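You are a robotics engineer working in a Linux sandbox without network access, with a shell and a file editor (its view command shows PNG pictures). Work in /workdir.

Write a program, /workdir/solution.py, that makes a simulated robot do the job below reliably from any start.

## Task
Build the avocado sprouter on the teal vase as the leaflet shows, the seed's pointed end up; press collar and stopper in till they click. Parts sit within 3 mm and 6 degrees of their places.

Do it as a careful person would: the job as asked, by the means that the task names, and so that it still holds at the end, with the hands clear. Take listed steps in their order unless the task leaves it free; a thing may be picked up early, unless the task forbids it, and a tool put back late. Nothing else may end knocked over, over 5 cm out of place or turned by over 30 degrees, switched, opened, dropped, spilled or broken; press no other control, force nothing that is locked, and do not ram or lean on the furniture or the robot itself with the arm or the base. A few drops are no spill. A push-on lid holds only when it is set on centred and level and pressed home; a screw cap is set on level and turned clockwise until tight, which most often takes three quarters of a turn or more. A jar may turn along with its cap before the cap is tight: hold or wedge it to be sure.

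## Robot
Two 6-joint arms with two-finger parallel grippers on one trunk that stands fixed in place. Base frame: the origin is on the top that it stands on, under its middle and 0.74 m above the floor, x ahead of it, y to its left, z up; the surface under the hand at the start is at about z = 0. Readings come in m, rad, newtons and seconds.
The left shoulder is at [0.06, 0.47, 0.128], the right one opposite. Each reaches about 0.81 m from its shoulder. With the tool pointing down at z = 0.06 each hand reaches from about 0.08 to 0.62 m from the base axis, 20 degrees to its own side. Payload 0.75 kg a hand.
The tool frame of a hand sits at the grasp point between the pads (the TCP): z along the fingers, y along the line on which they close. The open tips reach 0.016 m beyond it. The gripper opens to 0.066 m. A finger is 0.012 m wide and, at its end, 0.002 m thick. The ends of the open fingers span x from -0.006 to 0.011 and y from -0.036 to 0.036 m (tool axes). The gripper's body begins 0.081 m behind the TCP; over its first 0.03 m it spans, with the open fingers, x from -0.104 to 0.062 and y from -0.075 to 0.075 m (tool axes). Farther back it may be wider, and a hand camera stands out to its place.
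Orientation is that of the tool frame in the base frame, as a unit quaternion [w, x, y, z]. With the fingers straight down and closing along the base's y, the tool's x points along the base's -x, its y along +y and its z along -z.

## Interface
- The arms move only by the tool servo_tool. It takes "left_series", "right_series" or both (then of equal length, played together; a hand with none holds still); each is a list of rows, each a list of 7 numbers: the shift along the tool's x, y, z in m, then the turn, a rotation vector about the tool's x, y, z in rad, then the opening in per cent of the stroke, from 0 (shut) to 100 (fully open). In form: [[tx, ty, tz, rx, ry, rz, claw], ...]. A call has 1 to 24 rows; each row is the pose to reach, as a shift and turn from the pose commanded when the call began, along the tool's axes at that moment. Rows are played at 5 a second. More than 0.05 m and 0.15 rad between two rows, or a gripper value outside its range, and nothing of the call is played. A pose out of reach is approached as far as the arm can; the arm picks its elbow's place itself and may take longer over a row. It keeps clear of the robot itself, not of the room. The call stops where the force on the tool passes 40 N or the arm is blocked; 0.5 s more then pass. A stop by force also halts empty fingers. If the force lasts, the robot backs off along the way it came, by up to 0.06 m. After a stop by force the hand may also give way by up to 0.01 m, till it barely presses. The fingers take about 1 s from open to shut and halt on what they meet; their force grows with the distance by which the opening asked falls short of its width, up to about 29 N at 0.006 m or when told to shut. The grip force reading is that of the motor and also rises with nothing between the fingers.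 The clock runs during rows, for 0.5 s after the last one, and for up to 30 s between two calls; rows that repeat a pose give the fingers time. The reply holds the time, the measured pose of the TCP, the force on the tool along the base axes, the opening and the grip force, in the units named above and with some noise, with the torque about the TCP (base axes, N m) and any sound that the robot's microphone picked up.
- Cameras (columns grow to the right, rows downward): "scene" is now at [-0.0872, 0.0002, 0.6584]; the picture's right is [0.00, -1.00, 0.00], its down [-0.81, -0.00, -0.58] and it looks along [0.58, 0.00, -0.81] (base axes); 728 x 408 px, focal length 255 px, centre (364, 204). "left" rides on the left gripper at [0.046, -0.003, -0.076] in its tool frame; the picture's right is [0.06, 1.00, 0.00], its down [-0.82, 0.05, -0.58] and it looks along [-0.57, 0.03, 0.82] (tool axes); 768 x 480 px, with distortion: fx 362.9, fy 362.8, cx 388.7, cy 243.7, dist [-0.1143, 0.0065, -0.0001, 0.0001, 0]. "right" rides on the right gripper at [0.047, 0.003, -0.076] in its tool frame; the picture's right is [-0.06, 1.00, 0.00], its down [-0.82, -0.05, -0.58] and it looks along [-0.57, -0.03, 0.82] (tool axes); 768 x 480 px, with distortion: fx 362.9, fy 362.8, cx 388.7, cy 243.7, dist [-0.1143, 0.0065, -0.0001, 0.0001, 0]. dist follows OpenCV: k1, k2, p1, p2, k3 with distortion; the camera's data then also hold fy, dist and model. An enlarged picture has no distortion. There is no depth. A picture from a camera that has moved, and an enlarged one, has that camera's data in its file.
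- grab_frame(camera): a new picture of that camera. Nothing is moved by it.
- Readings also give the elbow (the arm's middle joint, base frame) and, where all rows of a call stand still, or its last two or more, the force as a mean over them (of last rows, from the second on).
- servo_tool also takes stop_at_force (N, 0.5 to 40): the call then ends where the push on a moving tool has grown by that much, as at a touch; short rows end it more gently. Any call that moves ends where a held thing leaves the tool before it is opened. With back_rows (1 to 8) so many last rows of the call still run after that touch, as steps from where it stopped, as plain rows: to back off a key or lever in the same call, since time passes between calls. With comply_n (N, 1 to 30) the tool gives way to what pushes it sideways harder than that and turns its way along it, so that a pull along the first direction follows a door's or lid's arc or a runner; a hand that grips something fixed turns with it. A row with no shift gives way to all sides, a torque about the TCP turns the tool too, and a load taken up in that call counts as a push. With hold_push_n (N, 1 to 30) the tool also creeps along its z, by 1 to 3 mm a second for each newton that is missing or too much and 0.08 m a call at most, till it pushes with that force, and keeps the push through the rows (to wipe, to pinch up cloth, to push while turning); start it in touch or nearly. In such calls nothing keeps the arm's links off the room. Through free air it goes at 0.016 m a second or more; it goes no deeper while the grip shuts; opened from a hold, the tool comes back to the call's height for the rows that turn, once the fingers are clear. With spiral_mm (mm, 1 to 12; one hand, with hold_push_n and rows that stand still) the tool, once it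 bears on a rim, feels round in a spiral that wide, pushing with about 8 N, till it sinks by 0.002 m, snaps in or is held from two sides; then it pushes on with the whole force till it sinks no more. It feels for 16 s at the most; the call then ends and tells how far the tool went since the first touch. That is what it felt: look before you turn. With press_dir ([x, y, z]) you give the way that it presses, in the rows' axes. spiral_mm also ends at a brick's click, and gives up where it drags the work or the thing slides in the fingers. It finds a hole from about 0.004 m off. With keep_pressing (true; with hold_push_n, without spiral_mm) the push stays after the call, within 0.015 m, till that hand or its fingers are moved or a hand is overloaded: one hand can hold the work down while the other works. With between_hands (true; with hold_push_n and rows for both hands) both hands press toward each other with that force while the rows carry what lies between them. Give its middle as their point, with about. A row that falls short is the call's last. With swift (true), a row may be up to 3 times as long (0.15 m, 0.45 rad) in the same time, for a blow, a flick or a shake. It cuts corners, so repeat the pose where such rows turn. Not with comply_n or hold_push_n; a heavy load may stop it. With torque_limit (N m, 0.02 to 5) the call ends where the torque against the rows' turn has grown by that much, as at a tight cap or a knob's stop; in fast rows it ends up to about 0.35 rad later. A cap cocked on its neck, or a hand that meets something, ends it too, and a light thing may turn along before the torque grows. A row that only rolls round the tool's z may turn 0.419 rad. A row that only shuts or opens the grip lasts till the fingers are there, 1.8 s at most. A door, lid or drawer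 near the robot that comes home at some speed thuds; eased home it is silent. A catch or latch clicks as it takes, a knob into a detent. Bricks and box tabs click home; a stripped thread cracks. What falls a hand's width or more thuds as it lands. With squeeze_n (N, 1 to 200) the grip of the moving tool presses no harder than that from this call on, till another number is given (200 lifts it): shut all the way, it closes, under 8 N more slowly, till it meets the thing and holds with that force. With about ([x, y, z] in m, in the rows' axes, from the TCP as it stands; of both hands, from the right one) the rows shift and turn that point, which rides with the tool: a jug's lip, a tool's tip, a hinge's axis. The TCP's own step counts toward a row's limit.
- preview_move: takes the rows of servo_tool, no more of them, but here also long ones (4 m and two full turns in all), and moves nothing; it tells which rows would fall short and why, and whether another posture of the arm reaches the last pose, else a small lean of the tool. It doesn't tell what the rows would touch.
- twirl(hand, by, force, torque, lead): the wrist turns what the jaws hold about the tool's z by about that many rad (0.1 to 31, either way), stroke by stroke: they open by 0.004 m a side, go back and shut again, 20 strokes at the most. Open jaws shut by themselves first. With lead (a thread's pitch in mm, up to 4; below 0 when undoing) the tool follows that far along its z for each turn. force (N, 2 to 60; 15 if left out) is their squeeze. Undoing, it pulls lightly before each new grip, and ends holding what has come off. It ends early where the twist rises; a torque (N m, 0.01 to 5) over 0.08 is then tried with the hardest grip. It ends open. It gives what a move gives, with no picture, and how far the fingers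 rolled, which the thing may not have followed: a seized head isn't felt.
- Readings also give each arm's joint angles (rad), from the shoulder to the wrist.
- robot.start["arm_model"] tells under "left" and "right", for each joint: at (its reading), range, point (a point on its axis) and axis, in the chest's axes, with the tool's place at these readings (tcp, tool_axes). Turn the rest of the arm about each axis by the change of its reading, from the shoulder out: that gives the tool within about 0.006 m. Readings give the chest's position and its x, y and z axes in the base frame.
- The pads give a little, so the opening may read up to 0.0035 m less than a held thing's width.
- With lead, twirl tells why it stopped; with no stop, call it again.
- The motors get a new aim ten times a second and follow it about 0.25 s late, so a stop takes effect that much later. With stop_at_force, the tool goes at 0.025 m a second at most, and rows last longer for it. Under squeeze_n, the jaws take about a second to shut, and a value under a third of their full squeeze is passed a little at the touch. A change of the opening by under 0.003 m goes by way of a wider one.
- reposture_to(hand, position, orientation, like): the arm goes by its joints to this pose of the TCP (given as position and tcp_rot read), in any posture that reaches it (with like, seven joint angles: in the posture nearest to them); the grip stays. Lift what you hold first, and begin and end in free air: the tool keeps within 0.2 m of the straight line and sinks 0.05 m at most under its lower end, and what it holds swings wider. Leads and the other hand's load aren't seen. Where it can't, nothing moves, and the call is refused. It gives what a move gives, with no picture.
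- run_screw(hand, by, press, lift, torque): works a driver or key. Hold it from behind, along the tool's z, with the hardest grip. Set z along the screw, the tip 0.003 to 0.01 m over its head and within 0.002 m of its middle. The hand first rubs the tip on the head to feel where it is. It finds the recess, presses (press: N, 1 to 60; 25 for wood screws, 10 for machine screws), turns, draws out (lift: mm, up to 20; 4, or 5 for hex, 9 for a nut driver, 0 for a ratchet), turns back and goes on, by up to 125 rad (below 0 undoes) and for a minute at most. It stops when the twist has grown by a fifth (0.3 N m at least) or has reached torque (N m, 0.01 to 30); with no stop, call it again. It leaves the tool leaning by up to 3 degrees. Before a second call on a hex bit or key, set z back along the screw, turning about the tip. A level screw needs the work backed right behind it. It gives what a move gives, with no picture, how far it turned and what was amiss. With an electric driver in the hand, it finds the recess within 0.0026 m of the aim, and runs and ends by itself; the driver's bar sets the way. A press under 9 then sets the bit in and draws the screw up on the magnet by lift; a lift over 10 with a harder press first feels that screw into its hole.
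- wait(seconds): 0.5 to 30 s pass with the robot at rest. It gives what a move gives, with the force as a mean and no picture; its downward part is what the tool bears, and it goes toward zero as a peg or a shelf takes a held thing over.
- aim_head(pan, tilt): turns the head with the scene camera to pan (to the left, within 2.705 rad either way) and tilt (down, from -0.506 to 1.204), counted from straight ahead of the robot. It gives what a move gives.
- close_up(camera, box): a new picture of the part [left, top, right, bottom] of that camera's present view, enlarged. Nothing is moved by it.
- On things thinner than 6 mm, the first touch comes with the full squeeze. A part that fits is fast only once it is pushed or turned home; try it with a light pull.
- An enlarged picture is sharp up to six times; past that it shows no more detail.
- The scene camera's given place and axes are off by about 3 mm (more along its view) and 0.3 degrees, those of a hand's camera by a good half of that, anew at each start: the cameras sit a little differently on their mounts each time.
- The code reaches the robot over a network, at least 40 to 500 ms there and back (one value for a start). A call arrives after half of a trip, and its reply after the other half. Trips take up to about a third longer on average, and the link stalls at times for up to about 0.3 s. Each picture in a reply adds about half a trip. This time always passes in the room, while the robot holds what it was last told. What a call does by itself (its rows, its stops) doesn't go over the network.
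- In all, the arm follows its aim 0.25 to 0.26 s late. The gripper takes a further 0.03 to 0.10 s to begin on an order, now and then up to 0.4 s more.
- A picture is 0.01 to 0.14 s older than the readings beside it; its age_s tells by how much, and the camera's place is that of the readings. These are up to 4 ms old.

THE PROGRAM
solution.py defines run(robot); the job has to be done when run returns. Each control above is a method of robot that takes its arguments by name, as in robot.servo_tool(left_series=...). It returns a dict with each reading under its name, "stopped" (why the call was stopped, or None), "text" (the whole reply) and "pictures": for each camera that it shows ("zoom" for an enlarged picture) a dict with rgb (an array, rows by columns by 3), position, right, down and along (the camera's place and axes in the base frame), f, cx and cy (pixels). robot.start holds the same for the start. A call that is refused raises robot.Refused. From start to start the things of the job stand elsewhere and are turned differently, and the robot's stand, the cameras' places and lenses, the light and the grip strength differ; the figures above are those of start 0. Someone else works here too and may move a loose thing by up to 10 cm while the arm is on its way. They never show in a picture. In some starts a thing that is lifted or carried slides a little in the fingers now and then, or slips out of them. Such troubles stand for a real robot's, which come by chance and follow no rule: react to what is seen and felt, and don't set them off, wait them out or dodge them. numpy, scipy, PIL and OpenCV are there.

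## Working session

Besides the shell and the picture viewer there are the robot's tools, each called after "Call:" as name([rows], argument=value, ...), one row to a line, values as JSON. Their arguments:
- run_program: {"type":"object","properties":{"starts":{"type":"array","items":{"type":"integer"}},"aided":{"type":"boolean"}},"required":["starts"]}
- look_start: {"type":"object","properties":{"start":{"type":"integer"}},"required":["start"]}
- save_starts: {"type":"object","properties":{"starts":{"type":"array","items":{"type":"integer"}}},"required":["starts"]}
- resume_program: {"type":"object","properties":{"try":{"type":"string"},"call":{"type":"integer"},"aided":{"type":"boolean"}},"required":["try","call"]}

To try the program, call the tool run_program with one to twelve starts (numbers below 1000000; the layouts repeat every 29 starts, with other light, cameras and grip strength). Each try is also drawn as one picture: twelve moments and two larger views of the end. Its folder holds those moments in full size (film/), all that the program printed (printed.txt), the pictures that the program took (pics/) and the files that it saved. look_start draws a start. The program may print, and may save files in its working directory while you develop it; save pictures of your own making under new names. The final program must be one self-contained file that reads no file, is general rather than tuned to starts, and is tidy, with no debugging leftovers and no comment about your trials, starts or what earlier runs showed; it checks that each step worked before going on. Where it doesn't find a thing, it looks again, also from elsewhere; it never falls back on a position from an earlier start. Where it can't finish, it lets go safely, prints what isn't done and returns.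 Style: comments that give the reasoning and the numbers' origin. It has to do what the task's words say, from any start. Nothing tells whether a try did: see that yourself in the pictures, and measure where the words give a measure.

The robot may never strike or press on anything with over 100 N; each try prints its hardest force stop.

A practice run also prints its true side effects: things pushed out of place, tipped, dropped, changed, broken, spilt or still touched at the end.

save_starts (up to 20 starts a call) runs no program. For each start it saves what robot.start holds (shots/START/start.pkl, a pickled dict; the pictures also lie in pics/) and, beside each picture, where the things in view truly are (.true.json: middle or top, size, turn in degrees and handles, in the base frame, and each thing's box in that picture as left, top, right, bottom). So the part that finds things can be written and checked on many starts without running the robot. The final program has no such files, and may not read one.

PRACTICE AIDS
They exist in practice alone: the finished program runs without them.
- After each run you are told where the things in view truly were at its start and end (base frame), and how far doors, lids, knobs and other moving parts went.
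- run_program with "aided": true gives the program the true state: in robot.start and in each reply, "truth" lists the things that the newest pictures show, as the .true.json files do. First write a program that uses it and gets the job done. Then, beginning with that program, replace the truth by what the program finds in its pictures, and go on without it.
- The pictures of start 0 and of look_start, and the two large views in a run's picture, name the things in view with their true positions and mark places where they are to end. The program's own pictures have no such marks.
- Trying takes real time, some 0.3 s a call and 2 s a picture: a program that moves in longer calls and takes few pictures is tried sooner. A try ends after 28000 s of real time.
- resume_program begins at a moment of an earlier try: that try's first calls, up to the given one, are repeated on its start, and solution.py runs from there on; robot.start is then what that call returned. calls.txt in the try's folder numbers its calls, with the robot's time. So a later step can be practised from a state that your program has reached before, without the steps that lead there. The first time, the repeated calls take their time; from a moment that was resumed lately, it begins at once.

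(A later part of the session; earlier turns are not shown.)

```bash
cd /workdir && sed -n 1110,1640p solution.py
```

```text
    [(x, y, -92, 17) for x in (-20, -2, 16) for y in range(-62, 63, 25)]
    + [(51, 0, -84, 14), (-80, 0, -122, 33), (-45, 0, -135, 18)]
    + [(0, 0, z, 36) for z in (-130, -165, -200)]) * MM


def box_gap(local, half):
    """Signed distance to a box about the origin, in any number of dimensions."""
    beyond = np.abs(local) - half
    return length(np.maximum(beyond, 0)) + np.minimum(beyond.max(-1), 0)


def drum_gap(points, foot, axis, radius, height):
    along = (points - foot) @ axis
    out = length(points - foot - along[..., None] * axis)
    return box_gap(np.stack([out, along - height / 2], -1), [radius, height / 2])


def rod_gap(points, start, end, radius):
    share = np.clip((points - start) @ (end - start) / length(end - start) ** 2, 0, 1)
    return length(points - start - share[..., None] * (end - start)) - radius


def finger_balls(opening):
    """Points along the edges of both fingers, closest at the tips, and their carriages."""
    shares = np.array([0, 0.08, 0.17, 0.3, 0.45, 0.62, 0.8, 1])[:, None, None]
    points = (FINGER[:4] + shares * (FINGER[4:8] - FINGER[:4])).reshape(-1, 3)
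    balls = np.r_[np.c_[points, np.zeros(len(points))],
                  np.array([(-10, 10, -65, 17), (15, 10, -65, 17)]) * MM] + [0, opening / 2, 0, 0]
    return np.r_[balls, balls * [1, -1, 1, 1]]


def body_balls(body):
    """Points round a body's foot, waist and top."""
    ring = heading(np.arange(8) * np.pi / 4) @ swing(UP, body.axis).T * body.shape.radius
    points = np.concatenate([ring + body.at(share * body.shape.height) for share in (0, 0.5, 1)])
    return np.c_[points, np.zeros(len(points))]


class Room:
    """What is known to stand on the table, and how near an arm comes to it."""

    def __init__(self, arms):
        self.arms = arms
        self.bodies = {}  # by shape; a held part is its arm's load instead
        self.built = []  # the parts that are on the vase
        self.tray = None  # its middle and its axes
        self.leaflet = None  # the middle of its front edge and its axes
        self.shunned = []  # hand poses from which a step has failed

    def enter(self, body):
        """Note where a part is or, for a pile, all of its members."""
        if isinstance(body.shape, Pile):
            for shape, member in body.shape.members.items():
                self.bodies[shape] = Body(shape, body.at(member.p[2]))
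        else:
            self.bodies[body.shape] = body

    def where(self, shape):
        if shape not in self.bodies:
            raise Setback(f"the {shape.name} was not found")
        return self.bodies[shape]

    def pile(self):
        return Body(Pile(self.built), self.where(VASE).p * [1, 1, 0])

    def seat(self, shape):
        """The part in its place."""
        support, height = SEATS[shape]
        return Body(shape, self.where(support).at(height))

    def loose(self):
        """The parts that lie about, in the leaflet's order."""
        return [self.bodies[shape] for shape in PARTS[len(self.built):] if shape in self.bodies]

    def perched(self):
        """Those of them that are on the vase without being in their seats."""
        return [body for body in self.loose() if body.middle[2] > VASE.height - 0.02]

    def loads(self):
        return [arm.load.carried(*arm.pose) for arm in self.arms if arm.load]

    def lacks(self, shape):
        return shape not in [*self.bodies, *(load.shape for load in self.loads())]

    def near(self, shape, point):
        """The other things that could hide a part at this point."""
        return [body for body in self.bodies.values()
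                if body.shape is not shape and length(body.middle - point) < 0.25]

    def beyond_tray(self, points):
        if self.tray is None:
            return 1 + 0 * points[..., 2]
        return box_gap(((points - self.tray[0]) @ self.tray[1])[..., :2], TRAY_HALF)

    def floor(self, points):
        """The height of what a part at these points stands on."""
        return TRAY_FLOOR * (self.beyond_tray(points) < 0)

    def gaps(self, points, skip=(), stray=0.0):
        """Distance from points to the nearest thing other than the table and the arms' links."""
        gaps = [WALL_AHEAD - points[..., 0], points[..., 1] - WALL_RIGHT,
                drum_gap(points, POLE[0], UP, POLE_FOOT, 0.035), rod_gap(points, *POLE, 0.035)]
        for arm in self.arms:
            foot = arm.shoulder * [1, 1, 0]
            gaps += [drum_gap(points, foot, UP, ARM_FOOT, 0.012),
                     drum_gap(points, foot, UP, 0.075, 0.15)]
        for shape, body in self.bodies.items():
            if shape not in skip:
                gaps += [drum_gap(points, body.at(low), body.axis, radius, high - low)
                         for radius, low, high in shape.drums]
            if stray:
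                gaps.append(drum_gap(points, body.middle * [1, 1, 0], UP, shape.radius + stray,
                                     body.surface()[:, 2].max() - 15 * MM))
        across_rim = np.stack([self.beyond_tray(points) + TRAY_WALL / 2, points[..., 2]], -1)
        gaps.append(box_gap(across_rim, [TRAY_WALL / 2, TRAY_RIM]))
        if self.leaflet is not None:
            local = (points - self.leaflet[0]) @ self.leaflet[1]
            gaps.append(np.maximum(
                local @ [-np.sin(LEAFLET_SLOPE), 0, np.cos(LEAFLET_SLOPE)],
                box_gap(local - [LEAFLET_DEPTH / 2, 0, 0],
                        [LEAFLET_DEPTH / 2, LEAFLET_WIDTH / 2, LEAFLET_TOP])))
        return np.min(gaps, 0)

    @staticmethod
    def balls(arm, q, opening, load=None):
        """For each row of true joints, the middles of balls that hold arm, hand and load,
        and their radii."""
        # The fingers are placed to a millimetre; the rest is given 6 mm more.
        in_hand = np.concatenate([finger_balls(opening), GRIPPER + [0, 0, 0, 6 * MM]]
                                 + ([body_balls(load)] if load else []))
        joints, axes, tool = arm.frames(q)
        hand = joints[..., 3:, :] + in_hand[:, :3] @ np.swapaxes(tool, -1, -2)
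        shares = np.linspace(0.2, 1, 6)[:, None]
        links = [joints[..., i:i + 1, :] * (1 - shares) + joints[..., i + 1:i + 2, :] * shares
                 for i in (0, 1)]
        # The upper arm's lower half stands over its own foot and can meet nothing.
        # Its top is crooked; the crook stands out behind the elbow and is 15 cm wide.
        crook = arm.shoulder + (about_z(q[..., :1]) @ about_y(q[..., 1:2]))[..., 2] * arm.links[0]
        corners = [middle + axes[..., 1:2, :] * [[-0.055], [0.055]]
                   for middle in (crook, joints[..., 1:2, :])]
        points = np.concatenate([hand, links[0][..., 3:, :], links[1], *corners], -2)
        return points, np.r_[in_hand[:, 3], [0.045] * 9, [0.025] * 4]

    def ball_gaps(self, arm, q, opening, load=None, skip=(), stray=0.0):
        points, radii = self.balls(arm, q, opening, load)
        gaps = np.minimum(self.gaps(points, skip, stray), points[..., 2] - self.floor(points))
        for other in self.arms:
            if other is not arm:
                joints = other.frames(other.joints)[0]
                for start, end, radius in zip(joints, joints[1:], (0.05, 0.05, 0.11)):
                    gaps = np.minimum(gaps, rod_gap(points, start, end, radius))
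        return gaps - radii

    def clearance(self, arm, q, stray=0.0):
        """The least gap round the arm and its hand as that now is."""
        return self.ball_gaps(arm, q, max(arm.opening, arm.width), arm.load, (), stray).min(-1)

    def admits(self, arm, q, margin):
        return (arm.leeway(q) > 0) & (self.clearance(arm, q) > margin)

    @staticmethod
    def guard_gap(arm, q):
        """How far the hand is from the zones round its arm's foot and the mast's, which the
        robot keeps it out of. They go by the readings, and are mapped to about a centimetre
        with preview_move."""
        p, R = arm.nominal.forward(arm.read_joints(q))
        balls = np.r_[finger_balls(STROKE), GRIPPER]
        points = p[..., None, :] + balls[:, :3] @ np.swapaxes(R, -1, -2)
        return (np.minimum(drum_gap(points, arm.nominal.shoulder * [1, 1, 0], UP, 0.108, 0.095),
                           drum_gap(points, POLE[0], UP, 0.05, 0.066)) - balls[:, 3]).min(-1)

    def shafts(self, arm, q):
        """Clear straight ways up from q, of several lengths. Where there are not 10 cm to
        rise, they go back along the fingers or aslant."""
        (p, R), runs = arm.forward(q), []
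        for way in (UP, -R[:, 2], *(UP + 0.6 * heading(np.arange(6) * np.pi / 3))):
            path = np.r_[[q], arm.inverse(p + np.outer(np.arange(1, 26) * 0.01, way), R)]
            gaps, leeway = self.clearance(arm, path), arm.leeway(path)
            # Close to a thing or to a joint's end, a shaft only has to come no closer.
            clear = (gaps > min(gaps[0] - MM, 5 * MM)) & (leeway > min(leeway[0] - 0.01, 0))
            runs.append(path[:np.cumprod(clear).sum()])
        run = max(runs, key=lambda run: min(len(run), 10))
        return [run[:count] for count in np.unique(np.minimum([1, 3, 6, 10, 14, 19, 26], len(run)))]

    def route(self, arm, goal):
        """The shortest clear way found to the true joints goal, and its speed. Its first leg
        goes up and across, if need be drawn in, and its second comes down."""
        ways, downs = [], self.shafts(arm, goal)
        for up in self.shafts(arm, arm.joints):
            for down in downs:
                a, b = up[-1], down[-1]
                high = [np.r_[q[0], PARKED[1:5], (a[5] + b[5]) / 2] for q in (a, b)]
                arches = [[(a + b) / 2 + [0, -lift, fold, 0, 0, 0]]
                          for lift, fold in ((0, 0), (0.1, 0), (0.25, 0), (0.25, 0.25), (0.5, 0.4))]
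                ways += [(up, np.array([a, *vias, b]), down[::-1])
                         for vias in (*arches, [np.mean(high, 0)], high) if arm.leeway(vias[0]) > 0]

        def effort(way):
            """The way's length; a load is best carried low, from where a fall does least harm."""
            p = arm.forward(np.r_[way[0][:1], way[1], way[2][-1:]])[0]
            return length(np.diff(p, axis=0)) @ (1 + bool(arm.load) * 10 * (p[1:, 2] + p[:-1, 2]))

        ways.sort(key=effort)
        # Where it can, the arm passes over all places that a thing may have been moved to.
        # At speed the soft joints cut corners by up to 2 cm.
        for stray, margin, speed in ((STRAY, 25 * MM, 0.15), (0, 25 * MM, 0.15),
                                     (0, 12 * MM, 0.06)):
            for up, across, down in ways:
                ends = self.clearance(arm, across[[0, -1]], stray)
                if ends.min() < 0:
                    continue
                path = between(across, 0.03)
                run = np.r_[0, np.cumsum(length(np.diff(arm.forward(path)[0], axis=0)))]
                ramps = np.minimum(ends[0] + 0.3 * run, ends[1] + 0.3 * (run[-1] - run))
                if (self.clearance(arm, path, stray) > np.minimum(margin, ramps - MM)).all():
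                    return np.r_[up, across], down, speed
        raise Setback(f"no clear way for the {arm.side} arm")


# ------------------------------------------------------------------ finding things from above

# Lowest and highest tint of each thing against the wood's. Cork has the wood's own tint.
TINTS = {VASE: [(-9, -1.0), (-0.52, 0.2)], CRADLE: [(-0.2, 0.42), (0.2, 9)],
         SEED: [(0.11, -0.2), (0.42, 0.6)], DOME: [(-0.5, -0.45), (-0.18, -0.04)],
         STOPPER: [(0.46, -0.7), (9, 0.5)], "paper": [(-0.42, -0.75), (-0.12, -0.22)]}


def tinted(view, thing):
    tint, bright = tints(view)
    low, high = TINTS[thing]
    mask = np.uint8(bright & ((tint - view.wood > low) & (tint - view.wood < high)).all(2))
    # Where two colours meet, a seam of two or three pixels has the tints in between.
    return cv2.morphologyEx(mask, cv2.MORPH_OPEN, disc(2)) > 0


def stitch(views):
    """Pictures from one eye as a single one that looks straight down, a pixel to the
    millimetre of table. In it every level circle or rectangle keeps its form."""
    cells, total, weight = level_grid(MAP_LOW, MAP_COUNT, MM), 0, 0
    for view in views:
        pixels = view.project(cells)
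        inside = cv2.distanceTransform(np.uint8(view.open), cv2.DIST_L1, 3)
        share = sample(inside, pixels)[..., None] ** 2
        total, weight = total + share * sample(np.float32(view.rgb), pixels), weight + share
    eye = views[0].p
    row, column = (eye[:2] - MAP_LOW) / MM + 0.5
    plan = View({"rgb": total / np.maximum(weight, 1e-6), "position": eye, "right": [0, 1, 0],
                 "down": [1, 0, 0], "along": -UP, "f": eye[2] / MM, "cx": column, "cy": row})
    plan.open *= weight[..., 0] > 1
    plan.cells = cells
    return plan


def off_robot(plan, arms):
    """The part of the plan that the mast and the parked arms leave free."""
    x, y = plan.cells[..., 0], plan.cells[..., 1]
    free = (plan.open > 0) & (x > -0.062) & (np.hypot(np.maximum(x, 0), y) > POLE_FOOT + 4 * MM)
    for arm in arms:
        inward = np.maximum((arm.shoulder[1] - y) * np.sign(arm.shoulder[1]), 0)
        free &= np.hypot(np.maximum(x - arm.shoulder[0], 0), inward) > ARM_FOOT + 5 * MM
    return free


def find_leaflet(plan, free):
    """The middle of the front edge of the largest sheet of paper, and the sheet's axes."""
    count, labels, stats, _ = cv2.connectedComponentsWithStats(
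        np.uint8(grown(tinted(plan, "paper") & free, 4)))
    best = 1 + np.argmax(stats[1:, cv2.CC_STAT_AREA]) if count > 1 else 0
    if not best or stats[best, cv2.CC_STAT_AREA] < 12000:  # twice the dome's, which is as pale
        return None
    # Only what lies in long runs counts, so a dome in front of the sheet is not taken for it.
    points = plan.cells[::2, ::2][labels[::2, ::2] == best]
    best = (0, 0, 0)
    for angle in np.arange(-30, 30, 0.5) * DEG:
        counts = np.bincount(np.int32(points @ heading(angle) / (4 * MM)) + 100, minlength=9)
        jumps = counts[2:] - counts[:-2]
        best = max(best, (jumps.max(), angle, (np.argmax(jumps) - 98.5) * 4 * MM))
    R = about_z(best[1])
    local = points @ R - [best[2], 0, 0]
    ends = np.percentile(local[(local[:, 0] > 0) & (local[:, 0] < 0.02), 1], [1, 99])
    return R @ [best[2] - 3 * MM, ends.mean(), 0], R


def open_table(plan, room):
    """The part of the plan that neither the robot nor any thing found so far covers."""
    free = off_robot(plan, room.arms) & (plan.cells[..., 0] < WALL_AHEAD) \
        & (plan.cells[..., 1] > WALL_RIGHT)
    outlines = [body.surface() for body in room.bodies.values()]
    if room.leaflet is not None:
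        run = LEAFLET_TOP / np.tan(LEAFLET_SLOPE)
        corners = [(x, side * LEAFLET_WIDTH / 2, z) for x, z in ((0, 0), (run, LEAFLET_TOP))
                   for side in (-1.04, 1.04)]
        outlines.append(room.leaflet[0] + corners @ room.leaflet[1].T)
    for points in outlines:
        free &= ~grown(plan.covered(points), 6)
    return free


def find_tray(plan, free):
    """The rectangle of the tray's size that has the most edge along all four of its sides."""
    shade = cv2.resize(plan.log.mean(2), None, fx=0.5, fy=0.5, interpolation=cv2.INTER_AREA)
    slopes = np.dstack(np.gradient(shade)) * free[::2, ::2, None]
    size, (tall, wide) = shade.shape[::-1], np.int32((TRAY_HALF - 2 * MM) / (2 * MM))
    best = (0.02, None)  # bare wood gives about half of this
    for angle in np.arange(-90, 90, 2.0):
        warp = cv2.getRotationMatrix2D((size[0] / 2, size[1] / 2), angle, 1)
        warp[1, 2] += (size[0] - size[1]) / 2
        turned = cv2.warpAffine(slopes, warp, (size[0],) * 2)[..., ::-1] @ np.float32(warp[:, :2].T)
        edges = np.minimum(np.abs(turned), 0.08)
        upright = cv2.blur(edges[..., 0], (3, 2 * tall))
        level = cv2.blur(edges[..., 1], (2 * wide, 3))
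        sides = [np.roll(upright, wide, 1), np.roll(upright, -wide, 1),
                 np.roll(level, tall, 0), np.roll(level, -tall, 0)]
        _, score, _, at = cv2.minMaxLoc(np.abs(np.prod(sides, 0)) ** 0.25)
        if score > best[0]:
            column, row = cv2.invertAffineTransform(warp) @ [*at, 1]
            middle = np.r_[MAP_LOW + (2 * np.array([row, column]) + 0.5) * MM, 0]
            best = (score, (middle, about_z(-angle * DEG)))
    return best[1]


def resting(shape, view, pixel, room, axis=UP):
    """The part at rest with this axis and with its middle at this pixel."""
    height = shape.height / 2 if abs(axis[2]) > 0.5 else shape.radius
    middle = on_plane(view.p, view.rays(pixel), height)
    middle = on_plane(view.p, view.rays(pixel), height + room.floor(middle))
    return Body(shape, middle - axis * shape.height / 2, axis)


def spots(plan, shape, room):
    """The pixels where the part's middle may be, the likeliest first."""
    free = open_table(plan, room)
    if shape in TINTS:
        evidence = np.float32(tinted(plan, shape) & free)
    else:
        # The collar is what has edges much sharper than the grain and is nothing else.
        free &= np.abs(room.beyond_tray(plan.cells) + 2 * MM) > 10 * MM
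        slope = length(np.dstack(np.gradient(blur(plan.log.mean(2), 0.8))))
        evidence = np.float32(np.clip((slope - 0.02) / 0.03, 0, 1) * free)
    width = (int(1.6 * shape.radius / MM) | 1,) * 2
    for _ in range(3):
        _, share, _, pixel = cv2.minMaxLoc(cv2.blur(cv2.blur(evidence, width), width))
        if share < 0.05:
            return
        yield pixel
        cv2.circle(evidence, pixel, width[0], 0, -1)


# ------------------------------------------------------------------ looking round

# Reach, height, yaw off the arm's line and pitch for calibration, and the least turn of the
# waist outwards. They set each joint well apart and keep the camera steeply over the grain.
CALIBRATION_POSES = ((0.30, 0.16, 0, -25, -15), (0.26, 0.14, 20, -25, -85),
                     (0.34, 0.19, -60, -20, -85), (0.44, 0.12, 55, -10, -85),
                     (0.52, 0.10, 0, 12, -85))
# Reach and turn of the waist from which a hand sees what the head cannot.
LOOKOUTS = ((0.30, -80), (0.44, -60), (0.44, -35), (0.34, -5))
# The ways in which a part that has not gone into its seat may lean.
LEANINGS = np.concatenate([heading(np.arange(ways) * 2 * np.pi / ways) * angle * DEG for angle, ways
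                           in ((0, 1), (11, 6), (24, 8), (42, 10), (64, 12), (88, 12))])


class Scout:
    """Keeps the room's picture of the table up to date."""

    def __init__(self, link):
        self.link = link
        self.arms = [Arm(link, "left"), Arm(link, "right")]
        self.room = Room(self.arms)
        self.calibration = self.overview = None

    def go(self, arm, goal, wary=False):
        """Move to the true joints goal; a wary arm looks again before it comes down."""
        arm.bend()
        across, down, speed = self.room.route(arm, goal)
        if wary:
            arm.follow(across, speed)
            self.confirm(arm)
            arm.follow(down, speed / 2)
        else:
            arm.follow(np.r_[across, down], speed)

    def park(self, arm):
        if np.abs(arm.joints - PARKED).max() > 0.15:
            self.go(arm, PARKED)

    def zoom(self, points):
        """The head's enlarged picture of these points."""
        pixels = self.overview.project(np.array(points))
        low = np.clip(pixels.min(0), 0, self.overview.size - 20)
        high = np.clip(pixels.max(0), low + 20, self.overview.size)
        return self.calibration.correct(self.link.picture("scene", [*low, *high]))

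    def zoom_on(self, *bodies):
        points = np.concatenate([body.surface() for body in bodies])
        margin = self.overview.R @ [0.045, 0.045, 0]
        return self.zoom(np.r_[points - margin, points + margin])

    def confirm(self, arm=None):
        """Make sure that all that the head or this hand can see is still where it was."""
        room = self.room
        things = [room.pile(), *room.loose()]
        view = self.zoom_on(*things)
        cameras = [(view, self.zoom_on)]
        if arm is not None:
            points, radii = room.balls(arm, arm.joints, arm.width, arm.load)
            for point, pixel, radius in zip(points, view.project(points), radii + 15 * MM):
                cv2.circle(view.open, np.int32(np.clip(pixel, -9999, 9999)),
                           int(radius * view.scale(point)), 0, -1)
            cameras.append((arm.look(), arm.look_at))
        for thing in things:
            others, scores = [other for other in things + room.loads() if other is not thing], []
            for view, enlarge in cameras:
                if max(scores, default=0) < FOUND and thing.share_seen(view, others) > 0.8:
                    scores.append(fit(thing, [view], 2 * MM, DEG, others=others).score)
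                    if scores[-1] < FOUND:
                        closer = enlarge(thing)
                        scores.append(refit(thing, [closer], MM, DEG, [0 * UP], others).score)
            if max(scores, default=1) < FOUND:
                raise Setback(f"the {thing.shape.name} is no longer where it was")

    def recognise(self, guess, view, reach):
        """How a loose part lies near the guess: the way of resting that fits the view best."""
        shape = guess.shape
        others, pixel = self.room.near(shape, guess.middle), view.project(guess.middle)
        # The seed cannot stand on its point.
        ends = [UP, -UP] if shape in PARTS and shape is not SEED else [UP]
        sides = heading(np.arange(36) * 10 * DEG) if shape in PARTS else []
        guesses = slide([resting(shape, view, pixel, self.room, axis) for axis in (*ends, *sides)],
                        view, reach, others)
        guesses[len(ends):] = sorted(guesses[len(ends):], key=score_of)[-4:]
        found = []
        for body in guesses + ([guess] if guess.score else []):
            # A part may stand a few degrees aslant, with its rim on the tray's.
            lean = np.array([3, 3, 0] if abs(body.axis[2]) > 0.5 else [4, 4, 10]) * DEG
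            body = fit(body, [view], np.array([2, 2, 0.7]) * MM, lean, others=others)
            found.append(vouched(body, view, others))
        return max(found, key=lambda body: body.score + 0.05 * (body.axis[2] > 0.5))

    def on_pile(self, shape, view):
        """How the part sits at its seat, going by this view."""
        seat = self.room.seat(shape)
        others = self.room.near(shape, seat.p)
        return vouched(refit(seat, [view], 1.5 * MM, 2 * DEG, LEANINGS, others), view, others)

    def take_stock(self, view):
        """Note which parts are on the vase still, and whether the next one is perched there."""
        room = self.room
        while room.built and self.on_pile(room.built[-1], view).score < 0.7 * FOUND:
            del room.bodies[room.built.pop()]
        for shape in filter(room.lacks, PARTS[len(room.built):][:1]):
            body = self.on_pile(shape, view)
            if body.score > 1.4 * FOUND:  # the pile's own edges flatter the score
                room.enter(body)

    def search(self, plan, enlarge):
        """Look in a plan for all that is not found yet; enlarge gives a closer picture."""
        room = self.room
        # Each thing that is found is left out of the search for the fainter ones after it.
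        for shape in filter(room.lacks, (VASE, CRADLE, STOPPER, SEED, DOME, COLLAR)):
            for pixel in spots(plan, shape, room):
                forms = [Pile(room.built), VASE] if shape is VASE and room.built else [shape]
                guess = resting(forms[0], plan, pixel, room)
                view = enlarge(guess)
                body = max((self.recognise(Body(form, guess.p), view, 25 * MM) for form in forms),
                           key=score_of)
                if body.score > FOUND:
                    room.enter(body)
                    if shape is VASE:
                        room.enter(room.pile())
                        self.take_stock(view)
                    break

    def survey(self):
        """Find the leaflet, the tray, the vase and the loose parts with the head."""
        room = self.room
        plan = stitch([self.zoom([[x, y, 0] for x in xs for y in ys])
                       for xs in ((-0.09, 0.22), (0.2, 0.7))
                       for ys in ((-0.64, -0.28), (-0.3, 0.12), (0.1, 0.54))])
        # Between the two arms' feet most of what the head sees is table.
        middle = level_grid([0.05, -0.3], (30, 65), 10 * MM).reshape(-1, 3)
        plan.wood = self.calibration.wood["scene"] = wood_tint(plan, middle)
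        room.bodies = {}
        room.leaflet = find_leaflet(plan, off_robot(plan, self.arms))
        room.tray = find_tray(plan, open_table(plan, room))
        self.search(plan, self.zoom_on)
        return plan

    def look_round(self):
        """Let the hands look from other sides for whatever the head has not found."""
        room = self.room
        for arm in self.arms[::-1]:
            for reach, waist in LOOKOUTS:
                yaw = np.sign(arm.shoulder[1]) * waist * DEG
                q = arm.inverse(arm.shoulder * [1, 1, 0] + heading(yaw) * reach + 0.2 * UP,
                                hand_axes(yaw, -12 * DEG))
                able = arm.calibrated and not arm.load and room.admits(arm, q, 0.03)
                if able and any(map(room.lacks, (VASE, *PARTS))):
                    arm.opening = STROKE
                    self.go(arm, q)
                    plan = stitch([arm.look()])
                    plan.wood = self.calibration.wood[arm.side]
                    self.search(plan, arm.look_at)
            self.park(arm)

    def over_grain(self, arm, reach, height, yaw, pitch, waist):
        """The joints for a calibration pose, with the waist turned to where it sees bare wood."""
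        bearings = np.sign(arm.shoulder[1]) * np.arange(waist, 11, 5) * DEG
        postures = arm.inverse(arm.shoulder * [1, 1, 0] + heading(bearings) * reach + height * UP,
                               hand_axes(bearings + yaw * DEG, pitch * DEG))
        postures = postures[self.room.admits(arm, postures, 0.04)]
        view, bare, wood = arm.mask_fingers(arm.lens), self.calibration.bare, []
        for view.p, view.R in zip(*arm.camera(arm.read_joints(postures))):
            wood.append(np.sum(view.shows(bare) & (length(bare - view.p) < 1.4 * view.p[2])))
        # The first bearings lead over the middle of the table, where the work is.
        return postures[np.argmax(np.array(wood) >= 0.7 * max(wood))] if wood else None

    def calibrate(self, arm):
        """Show the hand's camera the grain from several postures, if need be again from higher."""
        sighted = arm.sight_fingers()
        for rise, enough in ((0.0, 5), (0.06, 4)):
            for reach, height, *angles in CALIBRATION_POSES:
                q = self.over_grain(arm, reach, height + rise, *angles)
                if q is not None and self.calibration.learnt(arm) < enough:
                    with suppress(Setback):  # the other postures will do
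                        self.go(arm, q)
                        sighted = sighted or arm.sight_fingers()
                        self.calibration.learn(arm, arm.look())
        self.park(arm)

    def begin(self):
```

```bash
cd /workdir && sed -n 1640,2160p solution.py
```

```text
    def begin(self):
        """Raise the arms, find everything and calibrate the hands."""
        self.calibration = Calibration(self.arms)
        for arm in self.arms:
            arm.adopt(0 * ARM_DOUBT)
            arm.bend()
            arm.follow([arm.joints + [0, -0.3, 0, 0, 0, 0], PARKED])
        self.link.call("aim_head", pan=0.0, tilt=1.1)
        self.overview = self.link.picture("scene")
        room, plan = self.room, self.survey()
        # The table top ends in the shade, a little short of the right wall.
        table = open_table(plan, room) & (plan.cells[..., 1] > WALL_RIGHT + 0.04)
        self.calibration.chart(plan, table & (room.beyond_tray(plan.cells) > 15 * MM))
        for arm in self.arms:
            self.calibrate(arm)
        for place in [body.p for body in room.bodies.values()] + \
                [thing[0] for thing in (room.tray, room.leaflet) if thing]:
            place += self.calibration.drift(place)
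        for arm in self.arms:
            arm.calibrated = self.calibration.learnt(arm) >= 3
        self.look_round()


# ------------------------------------------------------------------ choosing grips

YAWS = np.arange(24) * np.pi / 12
PITCHES = np.arange(-50, 56, 7.5) * DEG
ROLLS = np.arange(-45, 46, 15) * DEG
BEST_PITCH = 10 * DEG  # the camera sees down on the work, and a little under the held part
PITCH_SCOPE = 19 * DEG  # farther from that, the seat's rim leaves the picture

Move = namedtuple("Move", "cost arm R load target")


def jaws_for(shape):
    return min(STROKE, 2 * shape.radius + 16 * MM)


def held(shape, axis):
    """The part between the pads, with this axis in the tool frame."""
    height = TIP_HEIGHTS[shape] + ((PAD - FINGER[:2]) @ axis).max()
    return Body(shape, PAD - axis * height, axis)


def grip_place(body, R):
    """Where the TCP goes to take the body with the tool's axes R."""
    return body.p - R @ held(body.shape, R.T @ body.axis).p


def standoff(shape):
    """How far back along the fingers the hand is clear of a part."""
    return max(35 * MM, shape.height - TIP_HEIGHTS[shape] + 12 * MM)


def lift_over(room, target):
    """How high over its target a part's foot is clear of all that it goes into or over."""
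    tops = [body.at(body.shape.height)[2] for body in room.bodies.values()
            if body.shape is not target.shape and length((body.p - target.p)[:2]) < 15 * MM]
    return max(tops, default=target.p[2]) - target.p[2]


def strain(room, arm, p, R, shape, away):
    """What each hand pose costs, together with the pose that lies away from it."""
    cost = 0
    for place in (p, p + away):
        q = arm.inverse(place, R)
        gaps, leeway = room.ball_gaps(arm, q, jaws_for(shape), skip=[shape]), arm.leeway(q)
        crowding = (np.maximum(1 - gaps / (15 * MM), 0) ** 2).sum(-1) \
            + 30 * np.maximum(1 - room.guard_gap(arm, q) / (20 * MM), 0) ** 2
        cost = cost + np.where((gaps.min(-1) > 0.4 * MM) & (leeway > 0.05),
                               0.1 * crowding + 0.05 / np.maximum(leeway, 0.05)
                               + 0.2 * q[..., 3] ** 2 + 0.04 * q[..., 5] ** 2, np.inf)
    for place, axes in room.shunned:
        # The trace of the turn between two sets of axes is over 2.8 within 25 degrees.
        cost = cost + 0.7 * (length(p - place) < 15 * MM) * ((R * axes).sum((-1, -2)) > 2.8)
    return cost


def best_setting(room, arm, load, target):
    """Cost and tool axes of the best way to set a held part at the target."""
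    R = hand_axes(0.0, 0.0)
    if target.axis[2] > 0.5:
        R, spins = swing(R @ load.axis, target.axis) @ R, about_z(YAWS)
    else:
        level = unit(R @ load.axis * [1, 1, 0])
        R, spins = swing(R @ load.axis, level) @ R, about_z([bearing(target.axis) - bearing(level)])
    lean = abs(np.arctan2(R[0, 2], -R[2, 2]) - BEST_PITCH)
    blind = max(lean - PITCH_SCOPE, 0) * (target.p[2] > VASE.height / 2)
    R = spins @ R
    # A part that sits too deep in the fingers may sink its last 2.5 mm by itself.
    costs = strain(room, arm, target.middle - R @ load.middle + 2.5 * MM * UP, R, load.shape,
                   UP * (lift_over(room, target) + 20 * MM))
    return costs.min() + 2 * lean ** 2 + 50 * blind, R[np.argmin(costs)]


def grips(room, arm, body):
    """Cost and tool axes of the best grip for each way that the part can sit in the hand."""
    # The fingers close across the part's axis, and the hand may stand anywhere round that.
    if abs(body.axis[2]) > 0.7:
        yaws, spins = [0.0], swing(np.sign(body.axis[2]) * UP, body.axis) @ about_z(YAWS)
    else:
        yaws, spins = [bearing(body.axis), bearing(-body.axis)], turn(np.outer(ROLLS, body.axis))
    for yaw in yaws:
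        for pitch in PITCHES:
            R = spins @ hand_axes(yaw, pitch)
            places = np.array([grip_place(body, axes) for axes in R])
            costs = strain(room, arm, places, R, body.shape, -R[..., 2] * standoff(body.shape))
            if np.isfinite(costs.min()):
                yield costs.min(), R[np.argmin(costs)]


def free_spots(room, shape):
    """A few clear places on the table that both hands reach, the roomiest first."""
    spots = level_grid([0.1, -0.2], (16, 18), 0.02).reshape(-1, 3)
    spots = spots[room.beyond_tray(spots) > shape.radius + 15 * MM]
    # The gripper is some 4 cm wider at the height of the vase than a part is at its foot.
    space = np.minimum(room.gaps(spots + 0.02 * UP, [shape]),
                       room.gaps(spots + 0.1 * UP, [shape]) - 0.04)
    reach = np.max([length((spots - arm.shoulder)[:, :2]) for arm in room.arms], 0)
    worth = np.where(space > shape.radius + 8 * MM, np.minimum(space, 0.08) - 0.5 * reach, -9)
    for _ in range(4):
        if worth.max() > -9:
            spot = spots[np.argmax(worth)]
            worth[length(spots - spot) < 0.07] = -9
            yield spot


def holds_on(room, body):
    """The ways to take a loose part, as moves that have no target yet."""
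    return [Move(cost, arm, R, held(body.shape, R.T @ body.axis), None)
            for arm in room.arms if arm.calibrated for cost, R in grips(room, arm, body)]


def plan_move(room, holds, seat):
    """The best move of a part with one of these holds: to its seat or, where none serves for
    that, to a spot on the table from which one does, righting the part on the way."""

    def best(moves):
        return min(moves, key=lambda move: move.cost, default=Move(np.inf, *[None] * 4))

    def towards(target, choices):
        return best(hold._replace(target=target, cost=hold.cost
                                  + best_setting(room, hold.arm, hold.load, target)[0])
                    for hold in choices)

    def by_way_of(stop, target, extra):
        move = towards(stop, holds)
        if target and np.isfinite(move.cost):
            extra += towards(target, holds_on(room, stop)).cost
        return move._replace(cost=move.cost + extra)

    moves = [towards(seat, holds)] if seat else []
    if holds and best(moves).cost > 2.5:  # two easy moves cost about that much together
        shape = holds[0].load.shape
        stands = [Body(shape, spot) for spot in free_spots(room, shape)]
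        moves += [by_way_of(stand, seat, 1) for stand in stands]
        # No grip gives half a turn, and few give a quarter. So a part on its head, or one
        # that lies badly, is first laid down such that the next move can stand it up.
        for stand, axis in product(stands, heading(np.arange(6) * np.pi / 3)):
            if best(moves).cost > 12:
                side = Body(shape, stand.at(shape.radius) - axis * shape.height / 2, axis)
                moves.append(by_way_of(side, stand, 5))
    if not np.isfinite(best(moves).cost):
        raise Setback("no hold serves for the next part where it is")
    return best(moves)


# ------------------------------------------------------------------ the job

# Newtons beyond the arm's friction: a touch, and a press that is twice what a catch needs.
TOUCH, PRESS = 4, 16
# A part counts as seated inside these, which leaves the task's 3 mm and 6 degrees room
# for the error of measuring.
SEATED = 2.3 * MM, 4.5 * DEG
# The fits have 0.6 to 0.8 mm of play, which the arm hits only by luck, so a part is stirred
# as it meets the rim. For each peck: how far it is aimed towards the shoulder, since the arm
# yields outwards as it pushes down, and the radius of the stir.
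PECKS = np.array([(0.6, 1.1), (1.2, 1.5), (0.2, 1.9)]) * MM
CENTRED = np.array([0.6, 0.6, 1.2]) * MM
# The openings that put both fingertips on a part's top; on the collar they clear the cradle.
SPANS = {COLLAR: 50.5 * MM, DOME: 17.5 * MM, STOPPER: 0.0}
ATTEMPTS = 12  # moves for any one part; righting and handing it over can take four


def seated(body, seat):
    shift, lean = length(body.middle - seat.middle), angle_between(body.axis, UP)
    return shift < SEATED[0] and lean < SEATED[1]


class Job:
    def __init__(self, robot):
        self.link = Link(robot)
        self.scout = Scout(self.link)
        self.room, self.arms = self.scout.room, self.scout.arms
        self.poise = None  # the arm that has last worked on the vase, and its tool's axes
        self.trying = None  # the hand pose of the step under way

    def carrier(self):
        return next((arm for arm in self.arms if arm.load), None)

    def clicks_due(self):
        return sum(shape in CLICKING for shape in self.room.built)

    def unlatched(self):
        """Whether a part that is in its seat still has to click."""
        return self.link.clicks < self.clicks_due()

    def clicked(self):
        """Whether the catch of the part that is being mounted has already taken."""
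        return self.link.clicks > self.clicks_due()

    # ---- measuring with the hand's camera

    def sight_load(self, arm, view):
        """Measure how the held part now sits in the fingers."""
        p, R = arm.pose
        if arm.load.shape is SEED:
            # The pads, left and right in the picture, flatten its 34 mm by 1.4 mm.
            view = view.narrowed(p + R @ PAD, 0.958)
        # It can slide along the pads and swing about the line between them.
        guess = arm.load.carried(p, R)
        slack = R * [MM, 0.5 * MM, 0.7 * MM], R * [DEG, 1.5 * DEG, DEG]
        swings = np.outer(np.arange(-30, 31, 10) * DEG, R[:, 1])
        body = refit(guess, [view], *slack, swings, plane=R.T[::2])
        # A busy background can mislead that search, so slides straight down are tried singly.
        for drop in np.arange(3, 16, 2) * MM:
            if body.score < guess.score - 0.1:
                sunk = Body(guess.shape, guess.p - drop * UP, guess.axis)
                body = max(body, fit(sunk, [view], *slack), key=score_of)
        if not arm.holding:
            raise Setback(f"the {body.shape.name} slipped out of the fingers")
        if body.score > 0.7 * FOUND:
            arm.load = body.within(p, R)

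    def look_past_load(self, arm, target):
        """A picture of the held part and of where it goes, with the part measured and masked."""
        view = arm.look_at(arm.load.carried(*arm.pose), Body(COLLAR, target.p))
        self.sight_load(arm, view)
        if not target.shape.glass:
            view.open[grown(view.covered(arm.load.carried(*arm.pose).surface()), 2)] = 0
        return view

    def sight_pile(self, member, views):
        """Find the pile, and then within its play this member of it."""
        room = self.room
        pile = refit(room.pile(), views, np.array([2, 2, 1]) * MM, 0.15 * DEG, [0 * UP],
                     room.perched())
        if pile.score < FOUND:
            raise Setback("the vase is no longer where it was")
        room.enter(pile)
        found = fit(room.bodies[member], views, np.array([0.6, 0.6, 0.2]) * MM, 0.15 * DEG, MM,
                    room.near(member, pile.p))
        room.enter(found)

    def sight_seat(self, shape, views):
        self.sight_pile(SEATS[shape][0], views)
        return self.room.seat(shape)

    def inspect(self, arm, R):
        """Look at the next part on the vase, and count it as built if it is in its seat."""
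        room, self.poise = self.room, (arm, R)
        shape = PARTS[len(room.built)]
        view = arm.look_at(room.seat(shape), Body(COLLAR, room.seat(shape).at(-0.01)))
        seat, body = self.sight_seat(shape, [view]), self.scout.on_pile(shape, view)
        if body.score < FOUND:
            raise Setback(f"the {shape.name} is not on the vase")
        room.enter(body)
        if shape in CLICKING:
            # Until it is pressed, a part rests on its catch, 1.2 mm high.
            home = self.clicked() or seated(body, Body(shape, seat.at(1.2 * MM)))
        else:
            home = seated(body, seat)
        if home:
            room.enter(Body(shape, np.r_[body.middle[:2], seat.p[2]]))
            room.built.append(shape)
        return home

    # ---- taking and setting parts

    def pick(self, arm, body, R, wary):
        """Take a loose part with the tool's axes near R and lift it clear. Tells whether it
        has; a close look may show that another grip is needed, or none."""
        shape, scout, room = body.shape, self.scout, self.room
        arm.opening, self.trying = STROKE, (grip_place(body, R), R)
        scout.go(arm, arm.inverse(grip_place(body, R) - R[:, 2] * standoff(shape), R), wary)
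        scout.calibration.learn(arm, arm.look())
        if body not in room.perched():
            view = arm.look_at(body)
            room.enter(scout.recognise(body, view, 12 * MM))
        elif self.inspect(arm, R):
            return False
        found = room.bodies[shape]
        if found.score < FOUND:
            raise Setback(f"the {shape.name} is no longer where it was")
        if angle_between(found.axis, body.axis) > 25 * DEG:
            return False
        # The pads close square to the part's axis, however it leans or lies.
        R = swing(R[:, 1], unit(R[:, 1] - found.axis * (found.axis @ R[:, 1]))) @ R
        p = grip_place(found, R)
        near = p - 0.6 * R[:, 2] * standoff(shape)
        arm.opening = jaws_for(shape)
        arm.glide(near, R)
        arm.settle(arm.tip((near, R)), R, 2 * MM)
        arm.glide(p + 1.5 * MM * UP, R, 0.025)
        arm.settle(arm.tip((p, R)), R, 0.8 * MM)
        arm.grip(0.0)
        if not -6 * MM < arm.width - 2 * shape.radius < 2 * MM:
            arm.grip(jaws_for(shape))
            raise Setback(f"the fingers did not close on the {shape.name}")
        arm.load = room.bodies.pop(shape).within(*arm.pose)
        arm.load.p[1] -= arm.load.middle[1]  # closing centres it
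        arm.glide(arm.pose[0] + (lift_over(room, found) + 20 * MM) * UP, R)
        self.sight_load(arm, arm.look_at(arm.load.carried(*arm.pose)))
        return True

    @staticmethod
    def aim_for(arm, target, R):
        """The hand's pose, near the axes R, that brings the held part to the target."""
        if angle_between(R @ arm.load.axis, target.axis) > 10 * DEG:
            raise Slid(f"the {target.shape.name} has swung in the fingers")
        R = swing(R @ arm.load.axis, target.axis) @ R
        return target.p - R @ arm.load.p, R

    def lower(self, arm, goal, R, stir=0.0, push=TOUCH, clicks=1):
        """Bring the tip down to goal in short steps that keep it centred, or until it meets
        that push or so many more catches click. Gives the height that is left."""
        clicks += self.link.clicks
        friction, lead, height = arm.force[2], arm.aim - arm.read, np.inf
        for _ in range(20):
            miss = goal - arm.tip()
            if height + miss[2] > MM:  # still sinking freely
                friction, lead = min(arm.force[2], friction + 2), arm.aim - arm.read
            height = -miss[2]
            met = arm.force[2] > max(friction, 2) + push
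            if height < 0.7 * MM or met or self.link.clicks >= clicks:
                break
            arm.nudge(np.r_[0.5 * miss[:2], -np.clip(height, 1.2 * MM, 3 * MM)], R, stir)
        # Left pressing, the hand would jump down as the fingers open.
        if arm.force[2] > friction + 1.5:
            arm.play([arm.read + lead] * 2)
        return height

    def let_go(self, arm, R):
        shape = arm.load.shape
        self.room.enter(arm.load.carried(*arm.pose))
        arm.load = None
        arm.grip(jaws_for(shape))
        arm.glide(arm.pose[0] - R[:, 2] * standoff(shape), R, 0.03)

    def set_down(self, arm, target, wary):
        """Put the held part on the table."""
        R = best_setting(self.room, arm, arm.load, target)[1]
        p, R = self.trying = self.aim_for(arm, target, R)
        self.scout.go(arm, arm.inverse(p + 20 * MM * UP, R), wary)
        self.look_past_load(arm, target)
        p, R = self.aim_for(arm, target, R)
        arm.glide(p + 5 * MM * UP, R, 0.025)
        self.lower(arm, target.p, R)
        self.let_go(arm, R)

    def peck(self, arm, seat, R, inward, stir):
        """One try at bringing the held part into its seat. Tells whether it is in."""
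        bias = -inward * heading(arm.joints[0])
        if seat.shape is SEED:  # its bowl is wide and does not centre it
            self.lower(arm, seat.at(4 * MM), R)
            seat = self.sight_seat(SEED, [self.look_past_load(arm, seat)])
            arm.settle(seat.at(2 * MM) + bias, R, CENTRED)
            left = self.lower(arm, seat.p, R)
            return left < 1.5 * MM and length((arm.tip() - seat.p)[:2]) < 1.2 * MM
        mouth = seat.at(plug_depth(seat.shape)) + bias
        arm.settle(mouth + 2 * MM * UP, R, CENTRED)
        # A part that has only met the chamfer stops within 2 mm of the rim.
        left = self.lower(arm, mouth - 4.2 * MM * UP, R, stir)
        if left > 1.2 * MM or self.clicked():
            return self.clicked()
        # Pressed through the grip, a catch is levered open again, so the part stops short of it.
        self.lower(arm, np.r_[arm.tip()[:2], seat.p[2] + 1.5 * MM * (seat.shape in CLICKING)], R)
        return self.clicked() or (arm.tip() - seat.p)[2] < 3.5 * MM

    def mount(self, arm, seat):
        """Put the held part in its seat, and see whether it has stayed there."""
        shape, room = seat.shape, self.room
        p, R = self.trying = self.aim_for(arm, seat, best_setting(room, arm, arm.load, seat)[1])
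        rise, depth = lift_over(room, seat), plug_depth(shape)
        # The hand first stands where the camera has the whole rim in view beside the part.
        hover = p + UP * (rise + 15 * MM)
        aside = np.clip((seat.at(depth) - hover) @ R[:, 0] - 0.022, -0.035, 0.035)
        postures = arm.inverse(hover + np.outer([aside, aside / 2, 0], R[:, 0] * [1, 1, 0]), R)
        self.scout.go(arm, [*postures[room.admits(arm, postures, 8 * MM)], postures[-1]][0])
        overview = self.look_past_load(arm, seat)
        seat = self.sight_seat(shape, [overview])
        p, R = self.aim_for(arm, seat, R)
        arm.glide(p + UP * (rise + 10 * MM), R)
        arm.settle(seat.at(rise + 10 * MM), R, 2.5 * MM)
        # From this posture the elbow and wrist alone bring the part home, upright.
        entry = arm.flexed(arm.inverse(p, R), UP * (depth + 5 * MM))
        if arm.tilt(entry, R) > MOST_TILT:
            entry = arm.inverse(p + UP * (depth + 5 * MM), R)
        arm.glide(*arm.forward(entry), 0.025)
        for inward, stir in PECKS:
            arm.settle(seat.at(depth + 5 * MM), R, 3 * MM)
            seat = self.sight_seat(shape, [overview, self.look_past_load(arm, seat)])
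            R = self.aim_for(arm, seat, R)[1]
            if self.peck(arm, seat, R, inward, stir):
                self.let_go(arm, R)
                self.inspect(arm, R)
                return
        arm.glide(arm.pose[0] + UP * (rise + 10 * MM), R, 0.025)
        room.shunned.append(self.trying)

    def press(self):
        """Press on the pile with the fingertips until its catches have clicked."""
        room, (arm, R) = self.room, self.poise
        shape = [shape for shape in room.built if shape in SPANS][-1]
        tip = min(FINGER[:2] @ R.T, key=lambda corner: corner[2])
        summit = room.where(room.built[-1]).at(room.built[-1].height)
        self.scout.go(arm, arm.inverse(summit + 18 * MM * UP - tip, R))
        self.sight_pile(shape, [arm.look_at(room.bodies[shape], Body(COLLAR, summit - 0.03 * UP))])
        p = room.bodies[shape].at(shape.height) - tip
        arm.grip(SPANS[shape])
        arm.glide(p + 8 * MM * UP, R, 0.025)
        top = arm.tip((p, R))
        arm.settle(top + 5 * MM * UP, R, 1.5 * CENTRED)
        self.lower(arm, top - 4 * MM * UP, R, 0.0, PRESS, self.clicks_due() - self.link.clicks)
        arm.glide(summit + 25 * MM * UP - tip, R, 0.025)

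    # ---- the order of work

    def advance(self, wary):
        """One move of the next part towards its seat."""
        room, shape, arm = self.room, PARTS[len(self.room.built)], self.carrier()
        if arm is None:
            self.stand_clear()
            if wary:
                self.scout.confirm()
            body = room.where(shape)
            move = plan_move(room, holds_on(room, body), room.seat(shape))
            arm = move.arm
            if not self.pick(arm, body, move.R, wary):
                return
        self.deliver(arm, room.seat(shape) if arm.load.shape is shape else None, wary)

    def deliver(self, arm, seat, wary):
        """Bring the held part to the seat, or to the table if there is none or the hold is bad."""
        target = plan_move(self.room, [Move(0, arm, None, arm.load, None)], seat).target
        if target is seat:
            self.mount(arm, seat)
        else:
            self.set_down(arm, target, wary)

    def stand_clear(self):
        for arm in self.arms:
            self.scout.park(arm)

    def regroup(self):
        """After a setback: both arms out of the way, and a fresh look at everything."""
        if arm := self.carrier():
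            arm.grip(0.0)
            if not arm.holding:
                arm.load = None
        self.stand_clear()
        self.scout.survey()
        self.scout.look_round()

    def complete(self):
        """The last look, with the hands clear."""
        self.stand_clear()
        view = self.scout.zoom_on(self.room.pile())
        self.sight_pile(VASE, [view])
        self.scout.take_stock(view)
        return len(self.room.built) == len(PARTS)

    def build(self):
        """Work until all is done or one step has failed too often; gives the last setback."""
        room, attempts, upset, trouble = self.room, Counter(), False, None
        while max(attempts.values(), default=0) < ATTEMPTS:
            stage = len(room.built), self.unlatched()
            attempts[stage] += 1
            self.trying = None
            try:
                if not any(arm.calibrated for arm in self.arms):
                    self.scout.begin()
                elif upset:
                    self.regroup()
                upset = False
                if self.unlatched() and attempts[stage] <= 5 and not self.carrier():
                    self.press()
                elif len(room.built) < len(PARTS):
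                    self.advance(wary=attempts[stage] < ATTEMPTS - 3)
                elif self.complete():
                    return None
            except Setback as setback:
                upset, trouble = not isinstance(setback, Slid), setback
                if upset and self.trying:
                    room.shunned.append(self.trying)
        return trouble

    def wind_up(self, trouble):
        """Put down whatever is still held, clear the hands away and tell what is not done."""
        for _ in range(3):
            with suppress(Setback):
                if (arm := self.carrier()) and arm.holding:
                    self.deliver(arm, None, False)
                self.stand_clear()
        undone = [f"the {shape.name} is not in its place" for shape in PARTS[len(self.room.built):]]
        if self.unlatched():
            undone.append("a catch has not clicked")
        if trouble:
            undone.append(f"last setback: {trouble}")
        print("Not done: " + "; ".join(undone) if undone else "The sprouter is built.")


def run(robot):
    job = Job(robot)
    job.wind_up(job.build())
```

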